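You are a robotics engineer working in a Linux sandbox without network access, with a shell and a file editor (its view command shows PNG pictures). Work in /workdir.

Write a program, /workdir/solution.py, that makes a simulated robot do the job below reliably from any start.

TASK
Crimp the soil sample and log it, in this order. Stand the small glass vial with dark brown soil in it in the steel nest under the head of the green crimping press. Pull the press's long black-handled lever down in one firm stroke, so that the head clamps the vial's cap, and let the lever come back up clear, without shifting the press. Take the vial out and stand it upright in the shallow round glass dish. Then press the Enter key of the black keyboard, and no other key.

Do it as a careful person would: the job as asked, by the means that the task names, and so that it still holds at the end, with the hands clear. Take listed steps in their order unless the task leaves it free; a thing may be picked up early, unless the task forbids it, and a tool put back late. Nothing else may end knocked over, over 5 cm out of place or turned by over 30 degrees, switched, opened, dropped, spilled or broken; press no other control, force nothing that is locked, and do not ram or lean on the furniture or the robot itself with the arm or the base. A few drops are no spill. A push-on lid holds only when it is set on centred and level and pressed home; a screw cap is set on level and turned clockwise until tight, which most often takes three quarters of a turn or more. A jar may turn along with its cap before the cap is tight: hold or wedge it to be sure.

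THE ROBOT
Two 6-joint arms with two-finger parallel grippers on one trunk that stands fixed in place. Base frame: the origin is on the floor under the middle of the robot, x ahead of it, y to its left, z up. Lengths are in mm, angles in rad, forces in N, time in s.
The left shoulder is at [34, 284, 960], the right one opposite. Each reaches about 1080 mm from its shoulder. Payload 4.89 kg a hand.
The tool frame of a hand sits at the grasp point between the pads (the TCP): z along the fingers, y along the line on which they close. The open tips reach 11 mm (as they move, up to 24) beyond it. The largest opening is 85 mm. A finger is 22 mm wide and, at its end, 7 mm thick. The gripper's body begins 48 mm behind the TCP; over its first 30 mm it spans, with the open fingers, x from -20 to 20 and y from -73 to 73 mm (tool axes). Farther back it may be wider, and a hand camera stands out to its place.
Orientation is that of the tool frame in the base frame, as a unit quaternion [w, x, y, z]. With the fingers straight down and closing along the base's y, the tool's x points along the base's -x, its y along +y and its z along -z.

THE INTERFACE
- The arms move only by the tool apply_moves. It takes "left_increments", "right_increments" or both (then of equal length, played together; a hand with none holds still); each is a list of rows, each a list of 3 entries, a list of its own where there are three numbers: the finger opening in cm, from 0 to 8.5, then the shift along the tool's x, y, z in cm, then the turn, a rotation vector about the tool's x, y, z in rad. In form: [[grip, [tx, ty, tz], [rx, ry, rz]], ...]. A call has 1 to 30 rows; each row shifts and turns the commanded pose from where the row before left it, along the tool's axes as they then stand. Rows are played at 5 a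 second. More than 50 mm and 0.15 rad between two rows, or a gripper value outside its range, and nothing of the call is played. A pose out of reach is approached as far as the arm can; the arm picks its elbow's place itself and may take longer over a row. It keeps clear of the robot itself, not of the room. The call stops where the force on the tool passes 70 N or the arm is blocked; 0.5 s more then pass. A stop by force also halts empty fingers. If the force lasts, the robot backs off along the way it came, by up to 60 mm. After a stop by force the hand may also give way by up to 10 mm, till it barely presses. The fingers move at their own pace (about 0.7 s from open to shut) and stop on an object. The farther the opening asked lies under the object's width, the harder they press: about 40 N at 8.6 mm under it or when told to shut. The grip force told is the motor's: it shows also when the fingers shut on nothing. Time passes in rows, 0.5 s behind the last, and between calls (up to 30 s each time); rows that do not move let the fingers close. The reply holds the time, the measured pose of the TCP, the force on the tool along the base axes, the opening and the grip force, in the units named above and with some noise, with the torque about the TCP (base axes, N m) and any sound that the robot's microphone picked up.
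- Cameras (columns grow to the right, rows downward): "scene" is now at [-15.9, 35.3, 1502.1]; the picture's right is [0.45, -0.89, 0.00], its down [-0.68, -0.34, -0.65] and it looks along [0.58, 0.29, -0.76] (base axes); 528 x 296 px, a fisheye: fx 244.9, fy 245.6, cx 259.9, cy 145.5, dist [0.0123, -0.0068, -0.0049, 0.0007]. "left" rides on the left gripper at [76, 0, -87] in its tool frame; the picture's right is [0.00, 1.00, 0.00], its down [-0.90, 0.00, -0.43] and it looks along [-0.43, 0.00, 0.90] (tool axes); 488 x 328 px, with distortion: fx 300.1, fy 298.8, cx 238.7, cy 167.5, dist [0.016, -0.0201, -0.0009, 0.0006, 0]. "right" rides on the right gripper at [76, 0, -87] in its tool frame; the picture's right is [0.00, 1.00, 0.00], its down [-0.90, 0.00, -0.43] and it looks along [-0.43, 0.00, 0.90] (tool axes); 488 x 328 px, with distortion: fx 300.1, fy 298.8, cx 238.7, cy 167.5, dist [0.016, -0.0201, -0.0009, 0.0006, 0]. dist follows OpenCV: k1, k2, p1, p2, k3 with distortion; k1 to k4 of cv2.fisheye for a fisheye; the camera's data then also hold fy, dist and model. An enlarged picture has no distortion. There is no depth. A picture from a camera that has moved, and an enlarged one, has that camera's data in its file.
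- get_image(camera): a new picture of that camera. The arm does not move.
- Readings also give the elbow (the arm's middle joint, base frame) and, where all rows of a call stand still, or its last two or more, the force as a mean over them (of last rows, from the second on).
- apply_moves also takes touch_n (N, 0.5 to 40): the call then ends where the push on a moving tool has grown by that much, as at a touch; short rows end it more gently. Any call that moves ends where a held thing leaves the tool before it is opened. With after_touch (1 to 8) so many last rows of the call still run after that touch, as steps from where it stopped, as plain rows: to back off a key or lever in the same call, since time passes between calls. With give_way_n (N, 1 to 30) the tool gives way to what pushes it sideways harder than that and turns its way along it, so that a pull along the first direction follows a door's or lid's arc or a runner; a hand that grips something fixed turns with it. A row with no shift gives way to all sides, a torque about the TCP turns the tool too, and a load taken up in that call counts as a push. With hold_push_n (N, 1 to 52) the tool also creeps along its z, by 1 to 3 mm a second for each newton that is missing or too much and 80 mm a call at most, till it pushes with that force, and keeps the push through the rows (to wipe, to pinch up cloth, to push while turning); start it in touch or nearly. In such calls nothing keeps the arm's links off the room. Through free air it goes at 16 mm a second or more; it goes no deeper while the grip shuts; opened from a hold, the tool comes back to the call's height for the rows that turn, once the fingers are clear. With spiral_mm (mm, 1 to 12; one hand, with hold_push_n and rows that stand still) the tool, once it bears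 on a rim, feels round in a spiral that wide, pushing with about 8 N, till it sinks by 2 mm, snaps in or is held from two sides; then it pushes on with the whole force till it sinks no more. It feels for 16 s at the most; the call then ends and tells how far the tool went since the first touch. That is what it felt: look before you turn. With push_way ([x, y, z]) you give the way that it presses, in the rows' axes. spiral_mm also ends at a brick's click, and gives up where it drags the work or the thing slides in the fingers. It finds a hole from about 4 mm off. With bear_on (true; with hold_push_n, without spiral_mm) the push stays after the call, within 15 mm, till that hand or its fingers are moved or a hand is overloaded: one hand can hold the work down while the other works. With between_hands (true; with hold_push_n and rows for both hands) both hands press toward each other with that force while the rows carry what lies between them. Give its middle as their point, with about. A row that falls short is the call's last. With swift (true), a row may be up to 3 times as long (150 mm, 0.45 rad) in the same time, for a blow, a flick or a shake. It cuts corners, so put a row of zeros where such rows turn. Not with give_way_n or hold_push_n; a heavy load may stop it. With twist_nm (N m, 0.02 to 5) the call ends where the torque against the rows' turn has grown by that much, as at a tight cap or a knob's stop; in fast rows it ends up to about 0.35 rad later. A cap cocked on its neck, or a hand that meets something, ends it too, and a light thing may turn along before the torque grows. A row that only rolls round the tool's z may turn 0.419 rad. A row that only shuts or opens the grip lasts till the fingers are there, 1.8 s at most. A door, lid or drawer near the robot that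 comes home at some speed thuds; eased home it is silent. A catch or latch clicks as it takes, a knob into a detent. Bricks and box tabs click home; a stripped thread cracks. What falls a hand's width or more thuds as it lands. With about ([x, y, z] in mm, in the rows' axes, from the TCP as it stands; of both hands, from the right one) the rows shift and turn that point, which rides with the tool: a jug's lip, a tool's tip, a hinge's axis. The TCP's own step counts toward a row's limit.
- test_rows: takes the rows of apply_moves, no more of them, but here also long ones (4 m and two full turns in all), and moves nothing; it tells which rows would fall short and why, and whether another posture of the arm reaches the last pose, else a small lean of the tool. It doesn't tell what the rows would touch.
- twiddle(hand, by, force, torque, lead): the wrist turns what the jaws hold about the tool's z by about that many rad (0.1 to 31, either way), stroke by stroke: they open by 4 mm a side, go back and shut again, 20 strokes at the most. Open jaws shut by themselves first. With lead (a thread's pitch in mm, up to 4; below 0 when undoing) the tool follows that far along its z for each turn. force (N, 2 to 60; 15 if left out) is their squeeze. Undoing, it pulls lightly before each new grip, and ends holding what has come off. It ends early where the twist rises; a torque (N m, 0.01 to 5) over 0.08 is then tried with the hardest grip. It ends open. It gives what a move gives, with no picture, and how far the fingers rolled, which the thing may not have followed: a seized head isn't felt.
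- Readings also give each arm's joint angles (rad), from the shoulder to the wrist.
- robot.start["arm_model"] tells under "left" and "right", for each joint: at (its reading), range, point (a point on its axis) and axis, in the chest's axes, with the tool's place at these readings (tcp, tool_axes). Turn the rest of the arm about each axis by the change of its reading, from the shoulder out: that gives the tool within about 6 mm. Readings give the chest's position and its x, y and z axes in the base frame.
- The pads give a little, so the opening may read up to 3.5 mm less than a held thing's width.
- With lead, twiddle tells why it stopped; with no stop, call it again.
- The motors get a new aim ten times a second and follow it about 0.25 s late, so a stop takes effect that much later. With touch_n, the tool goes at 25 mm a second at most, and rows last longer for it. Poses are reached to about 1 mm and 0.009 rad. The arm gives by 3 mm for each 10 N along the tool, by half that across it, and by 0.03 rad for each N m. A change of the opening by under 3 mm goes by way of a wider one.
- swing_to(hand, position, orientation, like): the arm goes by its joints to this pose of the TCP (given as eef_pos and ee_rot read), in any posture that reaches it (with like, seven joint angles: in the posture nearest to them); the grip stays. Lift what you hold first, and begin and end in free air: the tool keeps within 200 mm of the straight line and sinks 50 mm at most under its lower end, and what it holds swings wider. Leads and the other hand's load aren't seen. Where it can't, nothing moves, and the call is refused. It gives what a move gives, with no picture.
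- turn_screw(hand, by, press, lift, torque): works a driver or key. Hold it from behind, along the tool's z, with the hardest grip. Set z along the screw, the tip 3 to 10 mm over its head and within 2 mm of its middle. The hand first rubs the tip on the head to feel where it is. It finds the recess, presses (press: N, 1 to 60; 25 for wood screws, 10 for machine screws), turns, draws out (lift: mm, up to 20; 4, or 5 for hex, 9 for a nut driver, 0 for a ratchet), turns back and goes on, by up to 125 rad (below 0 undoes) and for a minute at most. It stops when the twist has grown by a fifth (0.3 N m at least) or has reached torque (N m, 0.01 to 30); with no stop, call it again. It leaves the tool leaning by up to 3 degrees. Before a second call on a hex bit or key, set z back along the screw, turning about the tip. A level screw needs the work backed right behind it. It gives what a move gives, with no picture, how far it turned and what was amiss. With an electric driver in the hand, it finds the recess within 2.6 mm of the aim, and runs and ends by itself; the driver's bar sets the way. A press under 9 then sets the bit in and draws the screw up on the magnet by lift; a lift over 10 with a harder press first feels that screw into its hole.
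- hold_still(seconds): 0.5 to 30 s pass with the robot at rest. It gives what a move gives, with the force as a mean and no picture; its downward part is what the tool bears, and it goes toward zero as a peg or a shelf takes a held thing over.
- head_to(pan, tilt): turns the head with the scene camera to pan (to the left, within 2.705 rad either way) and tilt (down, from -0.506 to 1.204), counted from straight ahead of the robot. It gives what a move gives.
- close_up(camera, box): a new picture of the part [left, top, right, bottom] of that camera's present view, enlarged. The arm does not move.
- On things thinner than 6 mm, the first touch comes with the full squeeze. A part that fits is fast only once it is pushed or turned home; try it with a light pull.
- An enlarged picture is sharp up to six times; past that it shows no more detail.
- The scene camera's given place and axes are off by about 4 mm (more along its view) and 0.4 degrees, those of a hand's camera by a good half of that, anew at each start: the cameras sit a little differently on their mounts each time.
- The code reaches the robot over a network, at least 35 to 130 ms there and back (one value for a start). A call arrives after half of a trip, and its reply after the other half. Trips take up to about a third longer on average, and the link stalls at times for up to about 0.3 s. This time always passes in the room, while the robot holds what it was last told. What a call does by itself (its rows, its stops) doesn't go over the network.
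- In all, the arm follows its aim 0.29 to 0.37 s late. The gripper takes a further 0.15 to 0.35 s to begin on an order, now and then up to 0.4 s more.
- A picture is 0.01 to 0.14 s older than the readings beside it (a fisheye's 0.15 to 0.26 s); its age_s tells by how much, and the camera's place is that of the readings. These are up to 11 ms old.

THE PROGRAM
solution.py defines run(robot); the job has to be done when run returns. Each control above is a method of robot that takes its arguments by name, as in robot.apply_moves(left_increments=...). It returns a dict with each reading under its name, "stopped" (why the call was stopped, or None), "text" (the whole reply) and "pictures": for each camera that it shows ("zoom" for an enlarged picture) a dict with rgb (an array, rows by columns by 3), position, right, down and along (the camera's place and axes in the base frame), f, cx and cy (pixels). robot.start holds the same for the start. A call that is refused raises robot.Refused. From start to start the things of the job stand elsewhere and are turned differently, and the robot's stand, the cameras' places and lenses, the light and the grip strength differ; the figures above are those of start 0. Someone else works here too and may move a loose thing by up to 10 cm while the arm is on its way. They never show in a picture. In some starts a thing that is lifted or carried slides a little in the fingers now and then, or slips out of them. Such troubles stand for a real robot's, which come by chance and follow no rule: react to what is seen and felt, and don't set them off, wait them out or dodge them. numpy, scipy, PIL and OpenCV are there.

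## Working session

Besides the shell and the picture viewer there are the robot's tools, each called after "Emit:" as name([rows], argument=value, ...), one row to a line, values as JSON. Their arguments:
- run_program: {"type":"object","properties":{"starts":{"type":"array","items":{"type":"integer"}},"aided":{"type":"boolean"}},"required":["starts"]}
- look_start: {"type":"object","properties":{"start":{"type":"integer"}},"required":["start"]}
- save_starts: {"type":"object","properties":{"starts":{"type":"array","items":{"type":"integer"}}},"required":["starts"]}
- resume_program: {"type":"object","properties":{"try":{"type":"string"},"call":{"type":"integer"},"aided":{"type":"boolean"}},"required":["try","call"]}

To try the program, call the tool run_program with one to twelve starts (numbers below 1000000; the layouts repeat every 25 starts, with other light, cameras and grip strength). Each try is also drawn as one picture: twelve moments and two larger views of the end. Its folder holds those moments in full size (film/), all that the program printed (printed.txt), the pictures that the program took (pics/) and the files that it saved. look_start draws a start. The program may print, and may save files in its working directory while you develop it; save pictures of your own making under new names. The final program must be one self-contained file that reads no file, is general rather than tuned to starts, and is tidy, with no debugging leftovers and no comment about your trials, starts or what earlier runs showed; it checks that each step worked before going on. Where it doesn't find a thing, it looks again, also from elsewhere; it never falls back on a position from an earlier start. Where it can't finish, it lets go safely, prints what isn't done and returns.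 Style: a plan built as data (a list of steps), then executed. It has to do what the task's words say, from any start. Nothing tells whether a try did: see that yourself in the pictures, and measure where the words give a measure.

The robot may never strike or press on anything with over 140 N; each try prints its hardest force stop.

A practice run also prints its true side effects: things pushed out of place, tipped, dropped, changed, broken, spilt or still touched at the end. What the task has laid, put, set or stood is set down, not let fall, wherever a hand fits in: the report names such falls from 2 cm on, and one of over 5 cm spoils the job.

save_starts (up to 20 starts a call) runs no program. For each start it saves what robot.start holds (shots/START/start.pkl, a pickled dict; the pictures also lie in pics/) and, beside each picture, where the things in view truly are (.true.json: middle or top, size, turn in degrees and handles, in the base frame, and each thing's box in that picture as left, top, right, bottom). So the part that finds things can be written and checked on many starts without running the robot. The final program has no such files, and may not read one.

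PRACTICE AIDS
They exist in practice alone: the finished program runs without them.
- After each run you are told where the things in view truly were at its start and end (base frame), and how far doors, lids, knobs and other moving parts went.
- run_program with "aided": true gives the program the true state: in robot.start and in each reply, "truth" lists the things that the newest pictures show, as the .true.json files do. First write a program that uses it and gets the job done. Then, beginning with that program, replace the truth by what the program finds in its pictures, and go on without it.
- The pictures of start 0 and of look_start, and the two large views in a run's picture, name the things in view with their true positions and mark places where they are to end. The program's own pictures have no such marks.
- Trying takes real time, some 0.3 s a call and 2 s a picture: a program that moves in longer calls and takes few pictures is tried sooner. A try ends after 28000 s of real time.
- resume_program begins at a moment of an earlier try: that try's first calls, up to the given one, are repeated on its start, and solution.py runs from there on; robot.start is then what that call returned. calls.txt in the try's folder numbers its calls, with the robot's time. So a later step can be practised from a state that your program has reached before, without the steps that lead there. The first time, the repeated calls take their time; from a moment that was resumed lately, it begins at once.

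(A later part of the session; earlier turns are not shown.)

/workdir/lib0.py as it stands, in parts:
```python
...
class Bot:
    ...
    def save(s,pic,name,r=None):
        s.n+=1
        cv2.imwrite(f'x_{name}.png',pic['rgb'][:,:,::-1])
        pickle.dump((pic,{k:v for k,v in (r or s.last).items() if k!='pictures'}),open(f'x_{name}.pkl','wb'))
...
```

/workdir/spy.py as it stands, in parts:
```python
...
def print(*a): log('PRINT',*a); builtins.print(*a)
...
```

```bash
cd /workdir && sed -n 900,1385p solution.py
```

```text
        bench.clutter = find_clutter(view, bench)
        top = find_cap(mat, place(frame, grid(np.arange(front, back, 1.5), np.arange(right, left, 1.5), [VIAL_HEIGHT])))
        if top is None:
            steps = np.arange(left, -left, 1.5)
            tops = place(frame, grid(steps, steps, [NEST_FLOOR + VIAL_HEIGHT]))
            top = find_cap(self.zoom(hand, tops, VIAL_RADIUS), tops)
        bench.vial = None if top is None else top - VIAL_HEIGHT * UP
        return bench

    def nest(self, hand, frame):
        view = self.zoom(hand, place(frame, corners(NEST_BLOCK)), 16)
        return seen(measure_nest(view, frame), "the nest")

    def dish(self, hand, near, reach):
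        view = self.zoom(hand, near[None], DISH_RADIUS + reach + 15)
        return seen(find_dish(view, pose(near), (-reach, reach), (-reach, reach)), "the dish")

    def cap(self, hand, vial, shifts, spread):
        """The pose of a vial that lies about one of these shifts from the given pose."""
        top = place(vial, VIAL_HEIGHT * UP)
        tops = top + shifts @ vial[:3, :3].T
        view = self.zoom(hand, tops, VIAL_RADIUS)
        vial = shifted(vial, seen(find_cap(view, tops), "the vial's cap") - top)
        return seen(measure_cap(view, vial, spread), "the vial's cap")

    def standing_vial(self, hand, near):
        """The foot of the vial, which is to stand within a few mm of a point."""
        steps, guess = np.arange(-9.0, 10), upright(near, self.arms.tool(hand))
        return self.cap(hand, guess, grid(steps, steps), [3, 3, FIXED, FIXED, FIXED, FIXED])[:3, 3]

    def held_vial(self, hand, held):
        """The vial's pose in the tool frame; it may have slid or tipped since it was as held says."""
        tool, spread = self.arms.tool(hand), [8, 3, 8, FIXED, 0.15, FIXED]
        try:
            vial = self.cap(hand, tool @ held, grid([0], range(-2, 3), range(-18, 9)), spread)
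        except Trouble:
            vial = self.cap(hand, tool @ held, grid(range(-18, 19), range(-2, 3), range(-24, 13)), spread)
        return np.linalg.inv(tool) @ vial

    def keyboard(self, hand, keyboard):
        words = place(keyboard, [(x, y, KEY_HEIGHT) for x, y in KEY_LABELS.values()])
        return seen(measure_keyboard(self.zoom(hand, words, 22), keyboard), "the Enter key")


# ---------------------------------------------------------------- ways to do each step

GRIP_HEIGHT = 52.0                  # of the grasp point over the vial's foot
CARRY_HEIGHT = NEST_TOP + 5.5       # of the vial's foot: over the nest, with the cap still under the jaw
LOOK_HEIGHT = 120.0                 # of the grasp point while the hand looks at the vial
WIDE, OPEN, ON_VIAL, SHUT = 85.0, 42.0, 12.0, 0.0
TOUCH = 4.0                         # N
SEATED = 7.0                        # a vial that meets something higher over its spot than this is on a rim
TAP_ANGLES = (180, 0, 120, -60, 60, -120)           # degrees from where the fingers point
LEEWAY = {"nest": 7.0, "dish": DISH_RADIUS - VIAL_RADIUS - 4, "stopover": 10.0}
LEVER_GRIP = 190.0                  # from the hinge
HOOK = pose([0, WIDE / 2 - HANDLE_RADIUS, 8])       # from a grip on the handle to a wide-open finger laid on it
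CRIMP_START, CRIMP_END = np.radians(42.0), np.radians(51.3)
CRIMP_FORCE, ARM_GIVE = 48.0, 0.40  # N, and mm for each N
HEADINGS = range(-75, 61, 15)       # degrees
PITCHES = (10, 15, 20, 35, 50)
POSTURES = list(itertools.product(SIDE, (-1, 1)))
MOST_ROUTES = 12                    # ways for which a route is sought


@dataclass
class Way:
    """One way to do a step: the tool's poses, what it costs, and the arm and wrist posture that go it."""
    poses: list
    cost: float
    hand: str = None
    wrist: int = None


def viewpoint(axes, target, distance):
    """The tool pose from which the hand camera has the target a little over its picture's middle."""
    return pose(target - axes @ (CAMERA_MOUNT + distance * unit(np.array([-0.32, 0, 0.95]))), axes)


def overviews(bench):
    target = place(bench.frame, [50, -130, 0])
    return [Way([viewpoint(bench.axes(heading, pitch), target, distance)],
                abs(heading) / 2 + abs(pitch - 32) + abs(distance - 520) / 10)
            for heading in (-30, -15, 0, 15, 30) for pitch in (20, 32, 45) for distance in (450, 520)]


def approach(bench, grasp):
    """Look from above and behind, come down, and close in level."""
    back, rise = -ahead(grasp), LOOK_HEIGHT - local(bench.frame, grasp[:3, 3])[2]
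    return [shifted(grasp, 90 * back + rise * UP), shifted(grasp, 45 * back + 5 * UP), grasp]


def grasps(bench, foot):
    return [Way(approach(bench, pose(foot + GRIP_HEIGHT * UP, bench.axes(heading, pitch))),
                abs(heading - 10) / 5 + abs(pitch - 15))
            for heading in HEADINGS for pitch in PITCHES]


def lift_off(bench, grasp, foot):
    """Up to the carrying height, and from the nest also back from under the press's head."""
    lifted = shifted(grasp, (bench.frame[2, 3] + CARRY_HEIGHT - foot[2]) * UP)
    from_nest = np.linalg.norm(local(bench.frame, foot)[:2]) < NEST_HALF
    return [lifted, shifted(lifted, -35 * ahead(lifted))] if from_nest else [lifted]


def free_spots(bench):
    """Places on the mat with room to stand the vial, the nearest to the press first."""
    spots = grid(np.arange(bench.front + 30, 60, 45), np.arange(PRESS_BASE[0][1] - 45, bench.right + 45, -45))
    posts = bench.posts(["vial"])
    spots = [spot for spot in spots if post_gap(spot[None], np.array([VIAL_RADIUS]), posts) > 15]
    return [place(bench.frame, spot) for spot in sorted(spots, key=np.linalg.norm)]


def set_downs(bench, foot, held, start):
    """Stop beside the spot to see it, come over it, lower the vial, and back off."""
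    ways = []
    for heading, side in itertools.product(HEADINGS, (-1, 1)):
        down = pose(foot, bench.axes(heading, 0) @ hand_axes(0, 0).T) @ np.linalg.inv(held)
        over = shifted(down, (bench.frame[2, 3] + CARRY_HEIGHT - foot[2]) * UP)
        aside = shifted(over, -60 * ahead(over) + 75 * side * np.cross(UP, ahead(over)))
        carried = place(aside, held[:3, 3])
        overhang = max(bench.front + 20 - local(bench.frame, carried)[0], 0)
        ways.append(Way([aside, shifted(over, -30 * ahead(over)), over] + approach(bench, down)[::-1],
                        abs(heading) / 5 + overhang + np.linalg.norm(carried - start) / 10))
    return ways


def on_lever(bench, angle, slant):
    return bench.frame @ pose(lever_point(LEVER_GRIP, angle), lever_axes(angle) @ turn(X, slant))


def lever_ways(bench):
    """Reach round the handle, lay a finger on it, and go down its whole arc."""
    ways = []
    for slant in np.radians([0, 10, -10, 20, -20, 30, -30]):
        grip = on_lever(bench, 0, slant)
        stroke = [on_lever(bench, angle, slant) @ HOOK for angle in np.linspace(0, LEVER_STROKE, 7)]
        ways.append(Way([grip @ pose([0, 0, -75]), grip] + stroke, 60 * abs(slant)))
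    return ways


def lever_stroke(bench, start):
    """One eased stroke down the lever's arc, aimed past its end by as much as the arm gives while crimping."""
    hold = np.linalg.inv(on_lever(bench, 0, 0)) @ start
    angles = CRIMP_END * (1 - np.cos(np.linspace(0, np.pi, 13)[1:])) / 2
    firm = CRIMP_FORCE * ARM_GIVE * ramp(angles, CRIMP_START, CRIMP_END)
    return [shifted(on_lever(bench, angle, 0) @ hold, -extra * UP) for angle, extra in zip(angles, firm)]


def on_key(keyboard, axes):
    """The tool pose that has the lowest part of the shut fingertips on the Enter key's middle, and that part's size."""
    half = np.array([FINGER_WIDTH / 2, FINGER_THICKNESS])
    points = grid(*(np.linspace(-h, h, 15) for h in half), FINGER_TIP - np.arange(8.0)) @ axes.T @ keyboard[:3, :3]
    lowest = points[:, 2].min()
    low = points[points[:, 2] < lowest + KEY_TRAVEL + 0.5, :2]
    contact = [*(low.max(0) + low.min(0)) / 2, lowest]
    return pose(place(keyboard, KEY_HEIGHT * UP - contact), axes), np.ptp(low, axis=0)


def key_ways(bench):
    ways, key = [], place(bench.keyboard, KEY_HEIGHT * UP)
    for heading, pitch, roll in itertools.product(range(-45, 46, 15), (45, 60, 75), range(-135, 181, 45)):
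        axes = bench.axes(heading, pitch, roll)
        contact, size = on_key(bench.keyboard, axes)
        if size[0] < 13:
            poses = [viewpoint(axes, key, 220), shifted(contact, 25 * UP), shifted(contact, -8 * UP)]
            ways.append(Way(poses, 2 * size[0] + abs(roll) / 30 + abs(heading) / 10))
    return ways


# ---------------------------------------------------------------- the job

class Job:
    """The steps of the job, and what is known between them."""

    def __init__(self, robot):
        self.arms = Arms(robot)
        self.eyes = Eyes(robot, self.arms)
        self.troubles = (Trouble, robot.Refused)
        self.bench = None
        self.hand = None                # the hand that is out at work
        self.way = None                 # the way that it is on
        self.spent = []                 # where ways began that led to trouble
        self.held = None                # the vial's pose in that hand's tool frame
        self.origin = None              # where the held vial stood
        self.stopover = None            # where on the mat the vial is stood to take a new grasp
        self.near_nest = False          # whether the vial may be in the nest, where no overview shows it

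    # -------- choosing a way and getting there

    def planner(self, hand, held=None):
        other = OTHER[hand]
        joints = self.arms.joints(other)
        if other == self.hand:
            wrist = self.arms.wrist(other)
            joints = joints_for(other, rest_pose(other, wrist)[None], wrist)[0]
        return Planner(hand, self.bench, joints, held)

    def ranked(self, ways, opening, touching=(), postures=POSTURES):
        """The ways that some arm can go without touching anything else, the best first."""
        found = []
        for hand, wrist in postures:
            planner = self.planner(hand)
            for way in ways:
                room = planner.glide_clearance(way.poses, wrist, opening, touching)
                if room > 3:
                    joints = joints_for(hand, np.array(way.poses), wrist)
                    strain = max(0.25 - np.minimum(joints - JOINT_LOW, JOINT_HIGH - joints).min(), 0)
                    cost = way.cost + 3 * max(15 - room, 0) + 60 * strain
                    cost += 40 * (hand != (self.hand or "right")) + 30 * (wrist > 0)
                    cost += 25 * sum(gap(way.poses[0], spent)[0] < 20 for spent in self.spent)
                    found.append(Way(way.poses, cost, hand, wrist))
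        return sorted(found, key=lambda way: way.cost)

    def route(self, hand, goal, wrist):
        start = (self.arms.aim[hand], self.arms.wrist(hand))
        return self.planner(hand, self.held).route(start, (goal, wrist), self.arms.opening[hand])

    def park(self, hand):
        wrist = self.arms.wrist(hand)
        stops = self.route(hand, rest_pose(hand, wrist), wrist)
        if stops is None:
            raise Trouble(f"the {hand} arm has no free way back")
        self.arms.follow(hand, stops)
        if self.hand == hand:
            self.hand = None

    def begin(self, ways, purpose):
        """Brings a hand to the first pose of the first way that it can get to."""
        for way in itertools.islice(ways, MOST_ROUTES):
            stops = self.route(way.hand, way.poses[0], way.wrist)
            if stops is not None:
                if self.hand not in (None, way.hand):
                    self.park(self.hand)
                self.hand, self.way = way.hand, way
                self.arms.follow(way.hand, stops)
                if way.hand not in self.eyes.mend:
                    self.arms.fingers(way.hand, WIDE)
                    self.eyes.calibrate(way.hand)
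                return way
        raise Trouble(f"no arm has a free way to {purpose}")

    # -------- handling the vial

    def spot(self, name):
        """Where the vial's foot is to stand."""
        return {"nest": place(self.bench.frame, NEST_FLOOR * UP), "dish": self.bench.dish + DISH_FLOOR * UP,
                "stopover": self.stopover}[name]

    def stands_in(self, name):
        return np.linalg.norm(self.bench.vial - self.spot(name)) < LEEWAY[name]

    def foot(self):
        """Where the held vial's foot is."""
        return place(self.arms.tool(self.hand), self.held[:3, 3])

    def check_hold(self):
        """Makes sure that the vial is in the fingers, and sees how it sits there."""
        if not self.arms.grips(self.hand, 2 * VIAL_RADIUS):
            raise Trouble("the vial is not in the fingers")
        self.held = self.eyes.held_vial(self.hand, self.held)

    def transfers(self, source, goal):
        """The grasps of a vial at one spot with which it can then be carried to another and stood there."""
        def matches():
            for way in self.ranked(grasps(self.bench, source), OPEN, ["vial"]):
                held = np.linalg.inv(way.poses[-1]) @ upright(source, way.poses[-1])
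                ends = self.ranked(set_downs(self.bench, goal, held, source), OPEN, ["vial"], [(way.hand, way.wrist)])
                if ends:
                    yield way, held, ends[0]

        for way, held, end in itertools.islice(matches(), MOST_ROUTES):
            lifted = lift_off(self.bench, way.poses[-1], source)[-1]
            carried = self.planner(way.hand, held).route((lifted, way.wrist), (end.poses[0], way.wrist), ON_VIAL)
            if carried and self.route(way.hand, way.poses[0], way.wrist):
                yield way

    def pick_up(self, target):
        """Takes the vial by a grasp that suits the target, and lifts it clear."""
        arms, bench = self.arms, self.bench
        way = self.begin(self.transfers(bench.vial, self.spot(target)), "the vial")
        hand, expected = self.hand, bench.vial
        arms.opening[hand] = OPEN
        for stop in way.poses[1:]:
            bench.vial = self.eyes.standing_vial(hand, bench.vial)
            arms.glide(hand, [shifted(stop, bench.vial - expected)], step=25)
        arms.fingers(hand, ON_VIAL)
        self.held = np.linalg.inv(arms.tool(hand)) @ upright(bench.vial, arms.tool(hand))
        self.origin, bench.vial = bench.vial, None
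        if not arms.grips(hand, 2 * VIAL_RADIUS):
            raise Trouble("the fingers did not close on the vial")
        arms.glide(hand, lift_off(bench, arms.aim[hand], self.origin), step=20)

    def carry(self, spot, purpose):
        """Brings the held vial to a stop beside a spot."""
        self.check_hold()
        ways = set_downs(self.bench, spot, self.held, self.foot())
        return self.begin(self.ranked(ways, OPEN, postures=[(self.hand, self.arms.wrist(self.hand))]), purpose)

    def lower(self, spot, way, scatter=2.0):
        """Stands the held vial on a spot and lets go, but only if it gets right down. Returns whether it did.

        Where the vial meets a rim, it is lifted and tried again on a small circle round the spot.
        """
        arms, hand = self.arms, self.hand

        def over(back=0.0):
            vial = upright([*spot[:2], BENCH_HEIGHT + CARRY_HEIGHT], way.poses[-1])
            return vial @ pose(-back * X) @ np.linalg.inv(self.held)

        arms.glide(hand, [over(30)], step=20)
        self.check_hold()
        for shift in [0 * X] + [turn(UP, np.radians(angle)) @ ahead(over()) * scatter for angle in TAP_ANGLES]:
            above = shifted(over(), shift)
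            arms.glide(hand, [above], step=15)
            arms.settle(hand, above)
            start = arms.aim[hand]
            touched = arms.feel(hand, (spot[2] - self.foot()[2] - 8) * UP, TOUCH)
            if not arms.grips(hand, 2 * VIAL_RADIUS):
                raise Trouble("the vial is not in the fingers")
            if touched and self.foot()[2] < spot[2] + SEATED:
                arms.fingers(hand, OPEN)
                self.held, self.bench.vial = None, spot
                arms.glide(hand, approach(self.bench, arms.aim[hand])[1::-1], step=25)
                return True
            arms.glide(hand, [start], step=15)
        arms.glide(hand, [over(30)], step=15)
        return False

    def set_down(self, target):
        bench = self.bench
        for scatter in (2.0, 3.4, 2.0, 3.4):
            expected = self.spot(target)
            way = self.carry(expected, f"the {target}")
            if target == "nest":
                bench.frame, self.near_nest = self.eyes.nest(self.hand, bench.frame), True
            if target == "dish":
                bench.dish = self.eyes.dish(self.hand, bench.dish, 100)
            if np.linalg.norm(self.spot(target) - expected) < 10 and self.lower(self.spot(target), way, scatter):
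                return
        raise Trouble(f"the vial did not get down into the {target}")

    def let_go(self):
        """Frees the working hand after trouble; a vial that it still holds is stood back where it was."""
        arms, hand = self.arms, self.hand
        if self.held is not None and arms.grips(hand, 2 * VIAL_RADIUS):
            with suppress(*self.troubles):
                self.lower(self.origin, self.carry(self.origin, "the vial's former place"))
        if self.held is not None:
            if arms.grips(hand, 2 * VIAL_RADIUS) and not arms.feel(hand, -(CARRY_HEIGHT + 20) * UP, TOUCH):
                raise Deadlock("there is nothing under the vial to stand it on")
            self.bench.vial, self.held = self.foot() * [1, 1, 0] + BENCH_HEIGHT * UP, None
        if hand and arms.opening[hand] < OPEN:
            arms.fingers(hand, OPEN)

    # -------- the steps

    def find_press(self):
        self.bench = Bench(self.eyes.press_from_afar(), PRESS_BASE[0][0] - 25, -300)
        for hand in ("left", "right"):
            self.park(hand)

    def survey(self):
        self.begin(self.ranked(overviews(self.bench), WIDE), "a view of the bench")
        self.arms.fingers(self.hand, WIDE)
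        self.bench = self.eyes.bench(self.hand)
        if self.bench.vial is None and self.near_nest:
            self.bench.vial = self.spot("nest")
        seen(self.bench.vial, "the vial")

    def move_vial(self, target):
        """Stands the vial in the target; where no one grasp suits both places, by way of a stopover on the mat."""
        bench, goal = self.bench, self.spot(target)
        if not any(self.transfers(bench.vial, goal)):
            self.stopover = next((spot for spot in free_spots(bench)
                                  if any(self.transfers(bench.vial, spot)) and any(self.transfers(spot, goal))), None)
            if self.stopover is None:
                raise Trouble(f"no arm can bring the vial to the {target}")
            self.move_vial("stopover")
        self.pick_up(target)
        self.set_down(target)
        bench.vial = self.eyes.standing_vial(self.hand, bench.vial)
        if target == "dish":
            bench.dish = self.eyes.dish(self.hand, bench.dish, 30)
        if not self.stands_in(target):
            raise Trouble(f"the vial does not stand in the {target}")

    def crimp(self):
        """Pulls the lever with a wide-open finger, which the load cannot push open, and lets it back up."""
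        arms, bench = self.arms, self.bench
        if not self.stands_in("nest"):
            self.move_vial("nest")
        way = self.begin(self.ranked(lever_ways(bench), WIDE, ["lever"]), "the lever")
        hand, (outside, grip, hook) = self.hand, way.poses[:3]

        def pulled(tool):
            return lever_angle(local(bench.frame, place(tool, -HOOK[:3, 3])))

        arms.fingers(hand, WIDE)
        arms.glide(hand, [grip, hook], step=25)
        stroke = lever_stroke(bench, hook)
        stopped = arms.play(hand, stroke + stroke[-1:] * 2)
        for _ in range(2):
            missing = CRIMP_FORCE - arms.force(hand)[2]
            if not stopped and 0.1 * CRIMP_FORCE < missing < 0.7 * CRIMP_FORCE:
                stopped = arms.play(hand, [shifted(arms.aim[hand], -missing * ARM_GIVE * UP)] * 3)
        force, reached = arms.force(hand)[2], pulled(arms.tool(hand))
        arms.play(hand, [tool for tool in stroke[-2::-1] if pulled(tool) < reached + 0.1] + [hook])
        arms.glide(hand, [grip], step=25)
        arms.fingers(hand, SHUT)
        up = arms.grips(hand, 2 * HANDLE_RADIUS)
        arms.fingers(hand, OPEN)
        arms.glide(hand, [outside], step=25)
        if not (CRIMP_START < reached < CRIMP_END + 0.07 and (stopped or force > 0.75 * CRIMP_FORCE)):
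            raise Trouble(f"the stroke ended at {np.degrees(reached):.0f} degrees with {force:.0f} N")
        if not up:
            raise Deadlock("the lever was not felt back at the top")

    def press_enter(self):
        arms, bench = self.arms, self.bench
        way = self.begin(self.ranked(key_ways(bench), SHUT, ["key"]), "the Enter key")
        hand = self.hand
        bench.keyboard = self.eyes.keyboard(hand, bench.keyboard)
        contact, _ = on_key(bench.keyboard, way.poses[0][:3, :3])
        arms.fingers(hand, SHUT)
        arms.glide(hand, [shifted(contact, 25 * UP), shifted(contact, 6 * UP)], step=25)
        arms.settle(hand, shifted(contact, 6 * UP))
        touched = arms.feel(hand, -14 * UP, TOUCH, step=2.0)
        clicked, depth = "click" in arms.reading["text"], contact[2, 3] - arms.tool(hand)[2, 3]
        arms.glide(hand, [shifted(contact, 25 * UP), way.poses[0]], step=25)
        if not (clicked or touched and depth > KEY_TRAVEL - 1):
            raise Trouble("the key did not go down")

    def withdraw(self):
        if self.hand:
            self.park(self.hand)

    # -------- doing a step

    def carry_out(self, step):
        """Tries a step till it works or its tries are used up. Returns whether it worked."""
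        for attempt in range(step.tries):
            try:
                if attempt:
                    self.let_go()
                if attempt and step.before_retry:
                    step.before_retry(self)
                step.action(self, *step.arguments)
                return True
            except self.troubles as trouble:
                print(f"Trying to {step.name}: {trouble}.")
                self.spent += self.way.poses[:1] if self.way else []
                if isinstance(trouble, Deadlock):
                    break
        return False


@dataclass
class Step:
    name: str
    action: Callable
    arguments: tuple = ()
    tries: int = 4
    before_retry: Callable = None


PLAN = [
    Step("find the press", Job.find_press, tries=2),
    Step("survey the bench", Job.survey),
    Step("stand the vial in the nest", Job.move_vial, ("nest",), tries=6, before_retry=Job.survey),
    Step("crimp the cap", Job.crimp, tries=3, before_retry=Job.survey),
    Step("stand the vial in the dish", Job.move_vial, ("dish",), tries=6, before_retry=Job.survey),
    Step("press Enter", Job.press_enter, before_retry=Job.survey),
    Step("draw the hands back", Job.withdraw, tries=2),
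]


def run(robot):
    job = Job(robot)
    for number, step in enumerate(PLAN):
        if not job.carry_out(step):
            with suppress(*job.troubles):
                job.let_go()
                job.withdraw()
            print("Not done:", "; ".join(left.name for left in PLAN[number:]))
            return
    print("Done: the vial is crimped and stands in the dish, and Enter has been pressed.")
```

```bash
cd /workdir && ls runs/030_start407 runs/030_start407/pics runs/030_start418 runs/030_start418/pics; cat runs/030_start420/calls.txt | sed -n 25,60p | tr '\n' ';'; cat spy.py; cat summ.py
```

```text
runs/030_start407:
calls.txt
film
film.png
pics
printed.txt
solution.py

runs/030_start407/pics:
000_left.json
000_left.png
000_right.json
000_right.png
000_scene.json
000_scene.png
001_scene.json
001_scene.png
002_right.json
002_right.png
003_left.json
003_left.png
011_zoom.json
011_zoom.png
012_zoom.json
012_zoom.png
013_right.json
013_right.png
014_zoom.json
014_zoom.png
015_zoom.json
015_zoom.png
023_zoom.json
023_zoom.png
024_zoom.json
024_zoom.png
025_zoom.json
025_zoom.png
028_zoom.json
028_zoom.png
032_zoom.json
032_zoom.png
035_zoom.json
035_zoom.png
037_zoom.json
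037_zoom.png
072_zoom.json
072_zoom.png
089_zoom.json
089_zoom.png
091_zoom.json
091_zoom.png
096_zoom.json
096_zoom.png
098_zoom.json
098_zoom.png
100_zoom.json
100_zoom.png
109_zoom.json
109_zoom.png
110_zoom.json
110_zoom.png
117_zoom.json
117_zoom.png

runs/030_start418:
calls.txt
film
film.png
pics
printed.txt
solution.py

runs/030_start418/pics:
000_left.json
000_left.png
000_right.json
000_right.png
000_scene.json
000_scene.png
001_scene.json
001_scene.png
002_right.json
002_right.png
003_left.json
003_left.png
011_zoom.json
011_zoom.png
012_zoom.json
012_zoom.png
013_right.json
013_right.png
014_zoom.json
014_zoom.png
015_zoom.json
015_zoom.png
019_zoom.json
019_zoom.png
021_zoom.json
021_zoom.png
026_zoom.json
026_zoom.png
028_zoom.json
028_zoom.png
031_zoom.json
031_zoom.png
037_zoom.json
037_zoom.png
052_zoom.json
052_zoom.png
054_zoom.json
054_zoom.png
059_zoom.json
059_zoom.png
061_zoom.json
061_zoom.png
064_zoom.json
064_zoom.png
071_zoom.json
071_zoom.png
072_zoom.json
072_zoom.png
075_zoom.json
075_zoom.png
25 35.3 s close_up;26 37.2 s apply_moves;27 38.1 s apply_moves;28 39.6 s apply_moves;29 40.6 s apply_moves;30 41.5 s apply_moves;31 42.5 s apply_moves;32 44.0 s apply_moves;33 44.9 s apply_moves;34 45.9 s apply_moves;35 47.4 s apply_moves;36 48.3 s apply_moves;37 49.3 s apply_moves;38 50.3 s apply_moves;39 51.8 s apply_moves;40 52.8 s apply_moves;41 53.8 s apply_moves;42 54.7 s apply_moves;43 55.7 s apply_moves;44 57.2 s apply_moves;45 58.1 s apply_moves;46 59.1 s apply_moves;47 60.1 s apply_moves;48 61.0 s apply_moves;49 62.6 s apply_moves;50 63.5 s apply_moves;51 64.5 s apply_moves;52 65.5 s apply_moves;53 66.4 s apply_moves;54 68.7 s apply_moves;55 70.2 s apply_moves;56 72.8 s apply_moves;57 73.0 s close_up;58 76.0 s apply_moves;59 78.0 s apply_moves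;60 80.5 s apply_moves;

# ---- practice only: logs against the truth, dumps pictures
import pickle, builtins, traceback
np.set_printoptions(precision=1,suppress=True,linewidth=200)
LOG=[]
def log(*a):
    LOG.append(' '.join(f'{x:.1f}' if isinstance(x,float) else str(x) for x in a)); open('log.txt','w').write('\n'.join(LOG)+'\n')
def print(*a): log('PRINT',*a); builtins.print(*a)
class Spy:
    def __init__(s,r): s.r=r; s.start=r.start; s.Refused=r.Refused; s.T={}; s.n=0; s.c=0; s.tag='x'; s.arms=None; s.take(r.start)
    def take(s,o):
        s.new={t['name']:t for t in o.get('truth',[])}; s.T.update(s.new)
    def __getattr__(s,k):
        def f(**kw):
            s.c+=1; o=getattr(s.r,k)(**kw)
            if k in('get_image','close_up'):
                s.take(o); s.n+=1
                p=list(o['pictures'].values())[0]; h=kw['camera']
                pickle.dump(dict(pic=p,truth=s.new,all=dict(s.T),camera=h,tool=s.arms.tool(h) if h in SIDE else None,mend=s.eyes.mend.get(h)),open(f'd{s.n:02d}_{s.tag}.pkl','wb'))
            else:
                extra=[l for l in o['text'].split('\n') if 'heard' in l or 'spiral' in l]
                st=o.get('stopped')
                if st or extra: log('   call',s.c,k,o.get('time'),'touch' if st and 'as much as was asked' in st else str(st)[:200],extra)
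            return o
        return f
SPY=None
def _tv():
    T=SPY.T
    if 'uncrimped soil vial' not in T: return np.zeros(3),0
    v=T['uncrimped soil vial']; c=np.array(v['centre'])
    ax=UP if v['tilt']<=1 or 'crimp cap' not in SPY.new else unit(np.array(T['crimp cap']['centre'])-c)
    return c-37.5*ax,v['tilt']
def _t(n,k='centre'): return np.array(SPY.T[n][k],float) if n in SPY.T else np.zeros(3)
def wrap(cls,name,after=None,tag=None):
    f=getattr(cls,name)
    def g(s,*a,**k):
        old=SPY.tag
        if tag: SPY.tag=tag
        try: r=f(s,*a,**k)
        finally: SPY.tag=old
        if after: after(s,r,*a)
        return r
    setattr(cls,name,g)
_init=Eyes.__init__
def init(s,robot,arms): _init(s,robot,arms); robot.arms=arms; robot.eyes=s
Eyes.__init__=init
wrap(Eyes,'calibrate',lambda s,r,h:log('mend',h,s.mend[h][:3,3]),'finger')
wrap(Eyes,'nest',lambda s,r,*a:log('nest err',(r[:3,3]-_t('crimper nest','top'))[:2]),'nest')
wrap(Eyes,'dish',lambda s,r,h,near,reach:log('dish err',(r-_t('petri dish'))[:2],'moved',(r-near)[:2]),'dish')
wrap(Eyes,'standing_vial',lambda s,r,h,near:log('vial err',r-_tv()[0],'moved',r-near,'tilt',_tv()[1]),'vial')
wrap(Eyes,'held_vial',lambda s,r,h,was:log('held err',place(s.arms.tool(h),r[:3,3])-_tv()[0],'at',r[:3,3],'tilt',float(np.degrees(np.arccos(min((s.arms.tool(h)@r)[2,2],1)))),_tv()[1],'gap',s.arms.reading[h+'_finger_gap'],s.arms.reading[h+'_grip_force']),'held')
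wrap(Eyes,'keyboard',lambda s,r,*a:log('key err',(r[:3,3]-(SPY.T['enter key']['handles'][0] if 'enter key' in SPY.T else 0))[:2]),'key')
wrap(Eyes,'bench',lambda s,b,*a:log('bench',b.front,b.right,len(b.clutter),'dish',local(b.frame,b.dish)[:2],(b.dish-_t('petri dish'))[:2],'vial',None if b.vial is None else (local(b.frame,b.vial)[:2],(b.vial-_tv()[0])[:2])),'survey')
def _feel(s,r,h,*a):
    J=SPY.job; log('feel call',SPY.c,r,s.force(h),'off',(J.foot()-J.spot('nest'))[:2] if J.held is not None else '',(J.foot()-[0,0,BENCH_HEIGHT])[2] if J.held is not None else s.tool(h)[2,3]-BENCH_HEIGHT)
wrap(Arms,'feel',_feel)
wrap(Arms,'settle',lambda s,r,h,goal:log('settled',(s.tool(h)-goal)[:3,3],float(gap(s.tool(h),goal)[1]*1000),'call',SPY.c))
def _play(s,r,h,poses,*a):
    J=SPY.job
    if SPY.tag=='crimp' and (np.linalg.norm(s.force(h))>8 or s.opening[h]==SHUT): log('lever call',SPY.c,float(np.degrees(lever_angle(local(J.bench.frame,place(s.tool(h),-HOOK[:3,3]))))),s.force(h),s.reading[h+'_finger_gap'])
wrap(Arms,'play',_play); wrap(Job,'crimp',None,'crimp')
for _s in PLAN:
    if _s.name.startswith('crimp'): _s.action=Job.crimp
def _begin(s,w,ways,purpose):
    z=(s.bench.frame[:3,:3].T@w.poses[0][:3,:3])[:,2]
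    log(f"begin {purpose}: {w.hand} {w.wrist:+d} h{np.degrees(np.arctan2(z[1],z[0])):.0f} p{-np.degrees(np.arcsin(z[2])):.0f} cost {w.cost:.0f} t {s.arms.reading['time']} call {SPY.c}")
wrap(Job,'begin',_begin)
_ji=Job.__init__
def ji(s,robot): robot.job=s; _ji(s,robot)
Job.__init__=ji
_run=run
def run(robot):
    global SPY
    SPY=Spy(robot)
    try: _run(SPY)
    except Exception as e:
        log(traceback.format_exc()); builtins.print('CRASH',repr(e))
import sys,glob,re,numpy as np
num=lambda s:[float(x) for x in re.findall(r'-?\d+\.?\d*',s)]
for r in sorted(glob.glob(f'runs/{sys.argv[1]}_*'),key=lambda r:int(r.split('start')[1])):
    L=open(r+'/log.txt').read().split('\n'); out=[]
    held=[num(l.split(' at ')[1])[:3] for l in L if l.startswith('held')]
    out.append('held '+' '.join(f'{h[0]+50.2:.0f}/{h[2]-13:.0f}' for h in held))
    out.append('feel '+' '.join(('S' if 'spiral' in l else '')+l.split()[-1] for l in L if l.startswith('feel')))
    out.append('F '+' '.join(f"{num(l)[1]:.0f}d{num(l.split('[')[1])[2]:.0f}" for l in L if l.startswith('lever') and num(l)[1]>30))
    mv=[np.hypot(*num(l.split('moved')[1])[:2]) for l in L if 'moved' in l and not l.startswith(' ')]
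    out.append(f'moved {max(mv+[0]):.0f}')
    out+=[l[6:] for l in L if l.startswith('PRINT') and 'Done:' not in l]+[l.strip()[:150] for l in L if l.startswith('   call') and 'touch' not in l and 'it sank' not in l]
    print(r.split('start')[1],' | '.join(out))
```

```bash
cd /workdir && cp prog.py good_v3.py && cat prog.py spy.py > solution.py && python -c "
from PIL import Image
ims=[Image.open(f'runs/030_start418/pics/{n}_zoom.png').convert('RGB') for n in ('064','071','072','075')]
W=max(i.width for i in ims);H=max(i.height for i in ims)
o=Image.new('RGB',(2*W,2*H))
for k,i in enumerate(ims): o.paste(i,((k%2)*W,(k//2)*H))
o.save('view418.png'); print(o.size)"
```

```text
(976, 654)
```

Emit:
run_program(starts=[407,420], aided=true)

```text
start 407: the program ran to its end; ended at 145 s after 79 calls; force stops 0; side effects: none; picture: runs/031_start407/film.png
truly, at the start (base frame, mm): uncrimped soil vial middle [729.0, -201.0, 745.0], turned 119.0 degrees; crimper nest top [785.0, 180.0, 729.0], turned 0.0 degrees; crimper lever middle [813.0, 235.0, 1031.0], turned to -0.0 degrees (shut 0.0, open 60.0); petri dish middle [755.0, 17.0, 714.0], turned 115.0 degrees; enter key middle [950.0, 71.0, 728.0], slid to -0.0 (shut 0.0, open 3.0); disc tray middle [801.0, -323.0, 1040.0], slid to 0.0 (shut 0.0, open 145.0)
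truly, at the end (base frame, mm): uncrimped soil vial middle [756.0, 16.0, 749.0], turned 138.0 degrees; crimper nest top [785.0, 180.0, 729.0], turned 0.0 degrees; crimper lever middle [813.0, 234.0, 1031.0], turned to -0.0 degrees (shut 0.0, open 60.0); petri dish middle [755.0, 17.0, 714.0], turned 115.0 degrees; enter key middle [950.0, 70.0, 728.0], slid to -0.0 (shut 0.0, open 3.0); stop key on the white chromatograph middle [732.0, 484.0, 1017.0], slid to -0.0 (shut 0.0, open 2.0); crimper jaw middle [785.0, 181.0, 840.0], slid to -0.0 (shut 0.0, open 27.0); three key on the white chromatograph middle [732.0, 438.0, 873.0], slid to -0.0 (shut 0.0, open 2.0)
truly, parts that move: crimper lever turns from 0 (shut) to 60 (open) degrees: -0 at the start, -0 to 51.2 on the way, -0 at the end; enter key slides from 0 (shut) to 3 (open) mm: -0 at the start, -0 to 2.7 on the way, -0 at the end; disc tray slides from 0 (shut) to 145 (open) mm: 0 at the start, 0 to 0 on the way, 0 at the end; crimper jaw slides from 0 (shut) to 27 (open) mm: -0 at the start, -0 to 23 on the way, -0 at the end; stop key on the white chromatograph slides from 0 (shut) to 2 (open) mm: -0 at the start, -0 to -0 on the way, -0 at the end; three key on the white chromatograph slides from 0 (shut) to 2 (open) mm: -0 at the start, -0 to -0 on the way, -0 at the end; keypad equals key on the keyboard slides from 0 (shut) to 3 (open) mm: -0 at the start, -0 to -0 on the way, -0 at the end; keypad full stop key on the keyboard slides from 0 (shut) to 3 (open) mm: -0 at the start, -0 to -0 on the way, -0 at the end
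Done: the vial is crimped and stands in the dish, and Enter has been pressed.

start 420: the program ran to its end; ended at 152 s after 103 calls; force stops 0; side effects: none; picture: runs/031_start420/film.png
truly, at the start (base frame, mm): uncrimped soil vial middle [548.0, -443.0, 745.0], turned -45.0 degrees; crimper nest top [612.0, -357.0, 729.0], turned -45.0 degrees; crimper lever middle [670.0, -338.0, 1031.0], turned to -0.0 degrees (shut 0.0, open 60.0); petri dish middle [454.0, -509.0, 714.0], turned 131.0 degrees; enter key middle [652.0, -551.0, 728.0], slid to -0.0 (shut 0.0, open 3.0); disc tray middle [268.0, -724.0, 1040.0], slid to 0.0 (shut 0.0, open 145.0); auto key on the white chromatograph middle [757.0, -137.0, 1017.0], slid to -0.0 (shut 0.0, open 2.0)
truly, at the end (base frame, mm): uncrimped soil vial middle [455.0, -510.0, 749.0], turned -60.0 degrees; crimper nest top [612.0, -357.0, 729.0], turned -45.0 degrees; crimper lever middle [670.0, -338.0, 1031.0], turned to -0.0 degrees (shut 0.0, open 60.0); petri dish middle [454.0, -509.0, 714.0], turned 131.0 degrees; enter key middle [652.0, -551.0, 728.0], slid to -0.0 (shut 0.0, open 3.0); crimper jaw middle [613.0, -356.0, 840.0], slid to -0.0 (shut 0.0, open 27.0); auto key on the white chromatograph middle [757.0, -137.0, 1017.0], slid to -0.0 (shut 0.0, open 2.0); ignite key on the white chromatograph middle [757.0, -137.0, 981.0], slid to -0.0 (shut 0.0, open 2.0); nine key on the white chromatograph middle [757.0, -137.0, 945.0], slid to -0.0 (shut 0.0, open 2.0); six key on the white chromatograph middle [757.0, -137.0, 909.0], slid to -0.0 (shut 0.0, open 2.0); stop key on the white chromatograph middle [789.0, -105.0, 1017.0], slid to -0.0 (shut 0.0, open 2.0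); cool key on the white chromatograph middle [789.0, -105.0, 981.0], slid to -0.0 (shut 0.0, open 2.0); three key on the white chromatograph middle [757.0, -137.0, 873.0], slid to -0.0 (shut 0.0, open 2.0); bench crimper middle [648.0, -321.0, 811.0], turned -45.0 degrees; eight key on the white chromatograph middle [789.0, -105.0, 945.0], slid to -0.0 (shut 0.0, open 2.0); five key on the white chromatograph middle [789.0, -105.0, 909.0], slid to -0.0 (shut 0.0, open 2.0)
truly, parts that move: crimper lever turns from 0 (shut) to 60 (open) degrees: -0 at the start, -0 to 51.2 on the way, -0 at the end; enter key slides from 0 (shut) to 3 (open) mm: -0 at the start, -0 to 2.7 on the way, -0 at the end; disc tray slides from 0 (shut) to 145 (open) mm: 0 at the start, 0 to 0 on the way, 0 at the end; auto key on the white chromatograph slides from 0 (shut) to 2 (open) mm: -0 at the start, -0 to -0 on the way, -0 at the end; crimper jaw slides from 0 (shut) to 27 (open) mm: -0 at the start, -0 to 23.1 on the way, -0 at the end; ignite key on the white chromatograph slides from 0 (shut) to 2 (open) mm: -0 at the start, -0 to -0 on the way, -0 at the end; nine key on the white chromatograph slides from 0 (shut) to 2 (open) mm: -0 at the start, -0 to -0 on the way, -0 at the end; six key on the white chromatograph slides from 0 (shut) to 2 (open) mm: -0 at the start, -0 to -0 on the way, -0 at the end
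Done: the vial is crimped and stands in the dish, and Enter has been pressed.
```

View /workdir/view418.png

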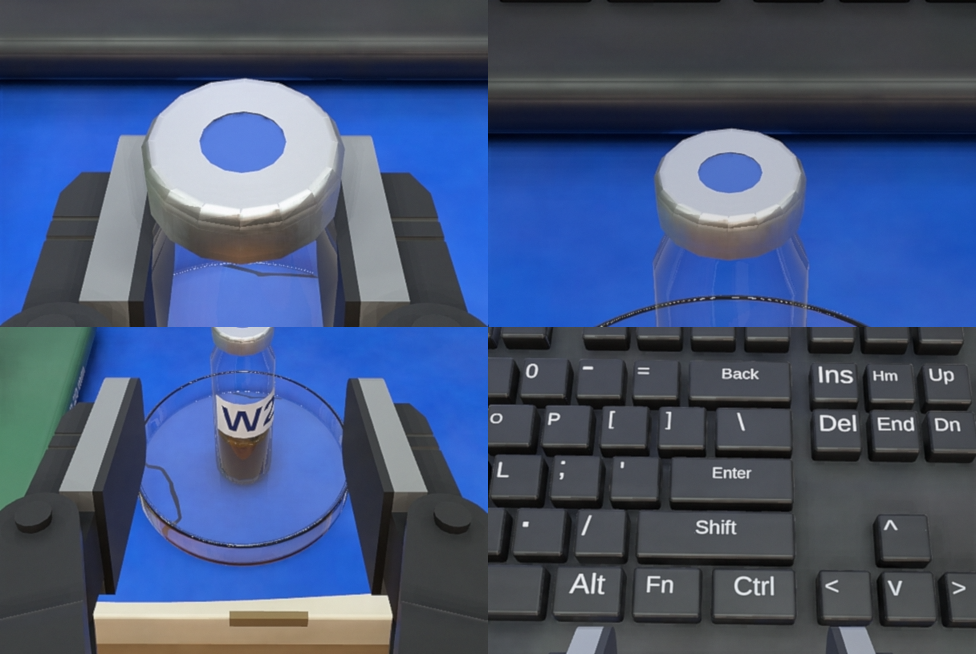

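```bash
cd /workdir && cp prog.py solution.py && cat runs/031_start407/log.txt | cut -c1-170; echo; cat runs/031_start420/log.txt | cut -c1-170
```

```text
mend right [ 2.6 -0.8 -4.4]
begin a view of the bench: right -1 h-0 p32 cost 0 t 14.7 call 10
nest err [ 0.5 -0.2]
bench -74.0 -398.0 3 dish [ -31. -163.] [-0.1 -0.2] vial (array([ -56. , -381.5]), array([ 1.5, -0.8]))
mend left [-0.9 -2.   2. ]
begin the vial: left -1 h-60 p15 cost 75 t 32.6 call 19
vial err [-0.1  0.  -0.5] moved [-1.7  0.8  0. ] tilt 0
vial err [-0.   0.5 -0.5] moved [0.1 0.5 0. ] tilt 0
held err [ 0.6 -0.1 -0.3] at [-50.4  -0.6  14.5] tilt 0.4 0 gap 22.2 20.9
begin the nest: left -1 h15 p15 cost 32 t 44.1 call 27
nest err [0.6 0.7]
held err [ 0.2  1.  -0.1] at [-49.9  -0.4  14.6] tilt 0.1 0 gap 22.2 19.7
settled [0.6 0.8 0. ] 9.7 call 33
   call 34 apply_moves 52.8 touch []
feel call 34 True [ 0.  -0.1  0.7] off [-0.1  1. ] 22.1
vial err [0.6 0.5 0. ] moved [-0.   1.7  0. ] tilt 1
begin the lever: left -1 h0 p0 cost 0 t 60.1 call 38
lever call 41 51.4 [-1.4  7.1 36.7] 85.8
lever call 42 51.7 [-4.2  6.6 44.7] 85.8
lever call 45 -8.9 [ 0.1 -3.3  1.1] 23.0
begin the vial: left -1 h15 p15 cost 1 t 85.9 call 48
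vial err [1.  1.5 0. ] moved [ 0.4 -0.   0. ] tilt 1
vial err [-0.1  1.3  0. ] moved [-1.2 -0.1  0. ] tilt 1
held err [0.1 1.7 0.7] at [-50.4  -0.7  14.8] tilt 0.2 1 gap 21.9 21.3
begin the dish: left -1 h-30 p15 cost 12 t 96.2 call 56
dish err [ 0.9 -1.2] moved [ 1. -1.]
held err [ 0.6  0.7 -0. ] at [-50.7  -0.5  14.9] tilt 0.2 1 gap 21.9 20.5
settled [ 0.6 -0.1  0.2] 3.7 call 62
   call 63 apply_moves 106.0 touch []
feel call 63 True [-0.5 -0.7 -0.4] off [ -28.5 -164.6] 4.1
vial err [ 0.4  0.1 -0.5] moved [0.5 0.4 0. ] tilt 0
dish err [-0.1 -0.2] moved [-1.  1.]
begin the Enter key: right +1 h-0 p45 cost 90 t 126.7 call 71
key err [-0.4  0.8]
settled [0.  0.2 0.1] 1.3 call 76
   call 77 apply_moves 135.9 touch ['heard: click']
feel call 77 True [ 0.9 -0.2  1.1] off  47.1
PRINT Done: the vial is crimped and stands in the dish, and Enter has been pressed.

mend right [ 0.6  0.5 -4.6]
begin a view of the bench: right -1 h15 p32 cost 14 t 15.8 call 10
nest err [-0.5  0.5]
bench -76.0 -400.0 4 dish [  -5. -219.] [-0.1  0.4] vial (array([  17., -106.]), array([ 1. , -0.8]))
begin the vial: right -1 h15 p15 cost 2 t 23.5 call 14
vial err [ 0.2 -0.3 -0.5] moved [-0.9  0.5  0. ] tilt 0
vial err [ 0.5 -0.5 -0.5] moved [ 0.3 -0.2  0. ] tilt 0
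held err [-0.  -0.8  0.4] at [-49.3   0.5  13.3] tilt 0.2 0 gap 21.5 35.4
begin the nest: right -1 h15 p15 cost 9 t 33.1 call 22
nest err [-0.2  0.2]
held err [-1.3 -0.2  0.2] at [-49.4   0.5  12.5] tilt 0.5 1 gap 21.5 36.1
settled [ 0.2 -0.3 -0.1] 1.2 call 27
   call 28 apply_moves 40.1 touch []
feel call 28 True [-1.1 -0.4  0.9] off [ 1.5 -1.1] 34.5
settled [ 0.   0.7 -0. ] 1.2 call 30
   call 31 apply_moves 43.5 touch []
feel call 31 True [ 0.2 -1.1  0.2] off [-2.   2.2] 34.4
settled [-0.   0.1 -0.1] 1.2 call 33
   call 34 apply_moves 46.9 touch []
feel call 34 True [0.1 0.8 0.2] off [ 2.2 -0.7] 34.4
settled [ 0.3 -0.3 -0. ] 1.2 call 38
   call 39 apply_moves 52.2 touch []
feel call 39 True [-0.1 -0.4  1.1] off [0.8 1.8] 34.3
settled [-0.4 -0.4  0.5] 1.2 call 43
   call 44 apply_moves 57.5 touch []
feel call 44 True [0.5 0.6 0.6] off [-0.3 -2.1] 34.5
settled [ 0.7  0.1 -0. ] 1.2 call 47
   call 48 apply_moves 62.0 touch []
feel call 48 True [-0.2  1.1  0.4] off [2.2 1.4] 34.1
settled [-1.2 -0.  -0.6] 1.2 call 52
   call 53 apply_moves 67.3 touch []
feel call 53 True [ 0.7 -0.1  1.4] off [-2.6 -0.9] 34.7
held err [-0.4 -0.4  0.2] at [-49.5   0.3  12.5] tilt 0.2 0 gap 21.5 35.4
begin the nest: right -1 h15 p15 cost 11 t 72.1 call 57
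nest err [-0.4  0.1]
held err [-0.7 -0.   0.7] at [-49.5   0.2  12.8] tilt 0.0 0 gap 21.5 34.9
settled [ 0.1 -0.3  0.1] 2.2 call 62
   call 63 apply_moves 79.6 touch []
feel call 63 True [ 0.6 -0.4  0.4] off [-1.4 -0.1] 22.3
vial err [ 0.3  0.6 -0. ] moved [-0.3  0.5  0. ] tilt 1
begin the lever: right -1 h19 p-6 cost 21 t 86.9 call 67
lever call 70 51.8 [ 3.1  8.7 46.1] 85.8
lever call 73 -7.8 [-2.4 -3.1  0.8] 23.1
begin the vial: right -1 h15 p15 cost 1 t 110.2 call 76
vial err [ 0.7  0.  -0. ] moved [ 0.4 -0.6  0. ] tilt 1
vial err [ 0.9 -0.1 -0. ] moved [ 0.2 -0.1  0. ] tilt 1
held err [-0.1 -0.1  0.2] at [-50.2  -0.3  10.7] tilt 0.1 1 gap 21.5 38.0
begin the dish: right -1 h0 p15 cost 62 t 119.9 call 84
dish err [ 0.9 -0.6] moved [ 1. -1.]
held err [ 0.2 -0.5  0.8] at [-53.7  -0.1  12.1] tilt 0.4 0 gap 21.5 38.1
settled [0.2 0.1 0.5] 5.8 call 89
   call 90 apply_moves 128.7 touch []
feel call 90 True [-0.6  0.   1.3] off [-156.6 -153. ] 4.6
vial err [-0.4  0.6 -0.5] moved [-0.3  0.2  0. ] tilt 0
dish err [-0.1  0.4] moved [-1.  1.]
begin the Enter key: right -1 h-0 p45 cost 13 t 137.3 call 95
key err [-0.5 -0. ]
settled [-1.2  0.   0.1] 7.3 call 100
   call 101 apply_moves 145.7 touch ['heard: click']
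feel call 101 True [ 0.  -0.2  1.6] off  46.9
PRINT Done: the vial is crimped and stands in the dish, and Enter has been pressed.
```

```bash
cd /workdir && cat > drift.py <<'E'
import glob,re,numpy as np,collections
num=lambda s:[float(x) for x in re.findall(r'-?\d+\.?\d*',s)]
rows=[]
for f in sorted(glob.glob('runs/*/log.txt')):
    L=open(f).read().split('\n')
    for i,l in enumerate(L):
        if l.startswith('begin the nest'):
            c0=int(l.split()[-1]); s=None; ne=he=None
            for m in L[i+1:i+8]:
                if m.startswith('nest err'): ne=num(m)
                if m.startswith('held err'): he=num(m)[:2]
                if m.startswith('settled'): s=num(m)
                if m.startswith('feel') and s and 'off' in m:
                    o=num(m.split('off')[1])
                    if len(o)==3 and ne and he: rows.append((f.split('/')[1],int(s[-1])-c0-4,s[:2],o[:2],o[2],np.array(o[:2])+ne-he,np.array(ne)-he))
                    break
print(len(rows))
by=collections.defaultdict(list)
for r in rows: by[r[1]].append(r)
for k,v in sorted(by.items()):
    print('corrections',k,'n',len(v),'settled %.2f'%np.mean([np.hypot(*r[2]) for r in v]),'off %.2f'%np.mean([np.hypot(*r[3]) for r in v]),'rim',sum(r[4]>29 for r in v))
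for r in rows:
    if r[4]>29: print(r[0],r[1],r[2],r[3],r[4],'true off %.1f'%np.hypot(*r[5]),'seen err %.1f'%np.hypot(*r[6]))
print('seen err',np.percentile([np.hypot(*r[6]) for r in rows],[50,90,100]))
print('true off when in',np.percentile([np.hypot(*r[5]) for r in rows if r[4]<29],[50,90,100]))
E
python drift.py; cat ed.py; cat mk.sh; ls src
```

```text
import glob
def sub(a,b,n=1):
    hit=[f for f in sorted(glob.glob('/workdir/src/*.py')) if a in open(f).read()]
    assert len(hit)==1,(a,hit)
    s=open(hit[0]).read(); assert s.count(a)==n,(a,s.count(a)); open(hit[0],'w').write(s.replace(a,b))
#!/bin/bash
cd /workdir; cat src/[0-9]*.py > prog.py
10_head.py
20_arm.py
30_room.py
40_motion.py
50_view.py
60_fit.py
70_eyes.py
80_ways.py
90_job.pyTraceback (most recent call last):
  File "/workdir/drift.py", line 8, in <module>
    c0=int(l.split()[-1]); s=None; ne=he=None
ValueError: invalid literal for int() with base 10: '27.3'
```

```bash
cd /workdir && sed -i "s/if l.startswith('begin the nest'):/if l.startswith('begin the nest') and ' call ' in l:/" drift.py && python drift.py
```

```text
26
corrections 0 n 4 settled 0.26 off 0.51 rim 0
corrections 1 n 6 settled 0.45 off 1.60 rim 1
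corrections 2 n 16 settled 0.62 off 0.89 rim 4
024_start101 2 [0.8, -0.5] [0.9, -0.0] 34.5 true off 0.7 seen err 0.3
024_start106 2 [0.1, 0.3] [0.2, 1.2] 33.3 true off 1.8 seen err 0.6
024_start109 2 [0.7, -0.5] [1.4, -0.7] 33.5 true off 1.6 seen err 0.4
025_start233 2 [-0.4, 0.2] [0.7, 0.3] 33.6 true off 1.8 seen err 1.1
031_start420 1 [0.2, -0.3] [1.5, -1.1] 34.5 true off 2.7 seen err 1.2
seen err [0.46213203 0.95711555 1.17046999]
true off when in [0.90553851 1.31529464 2.1023796 ]
```

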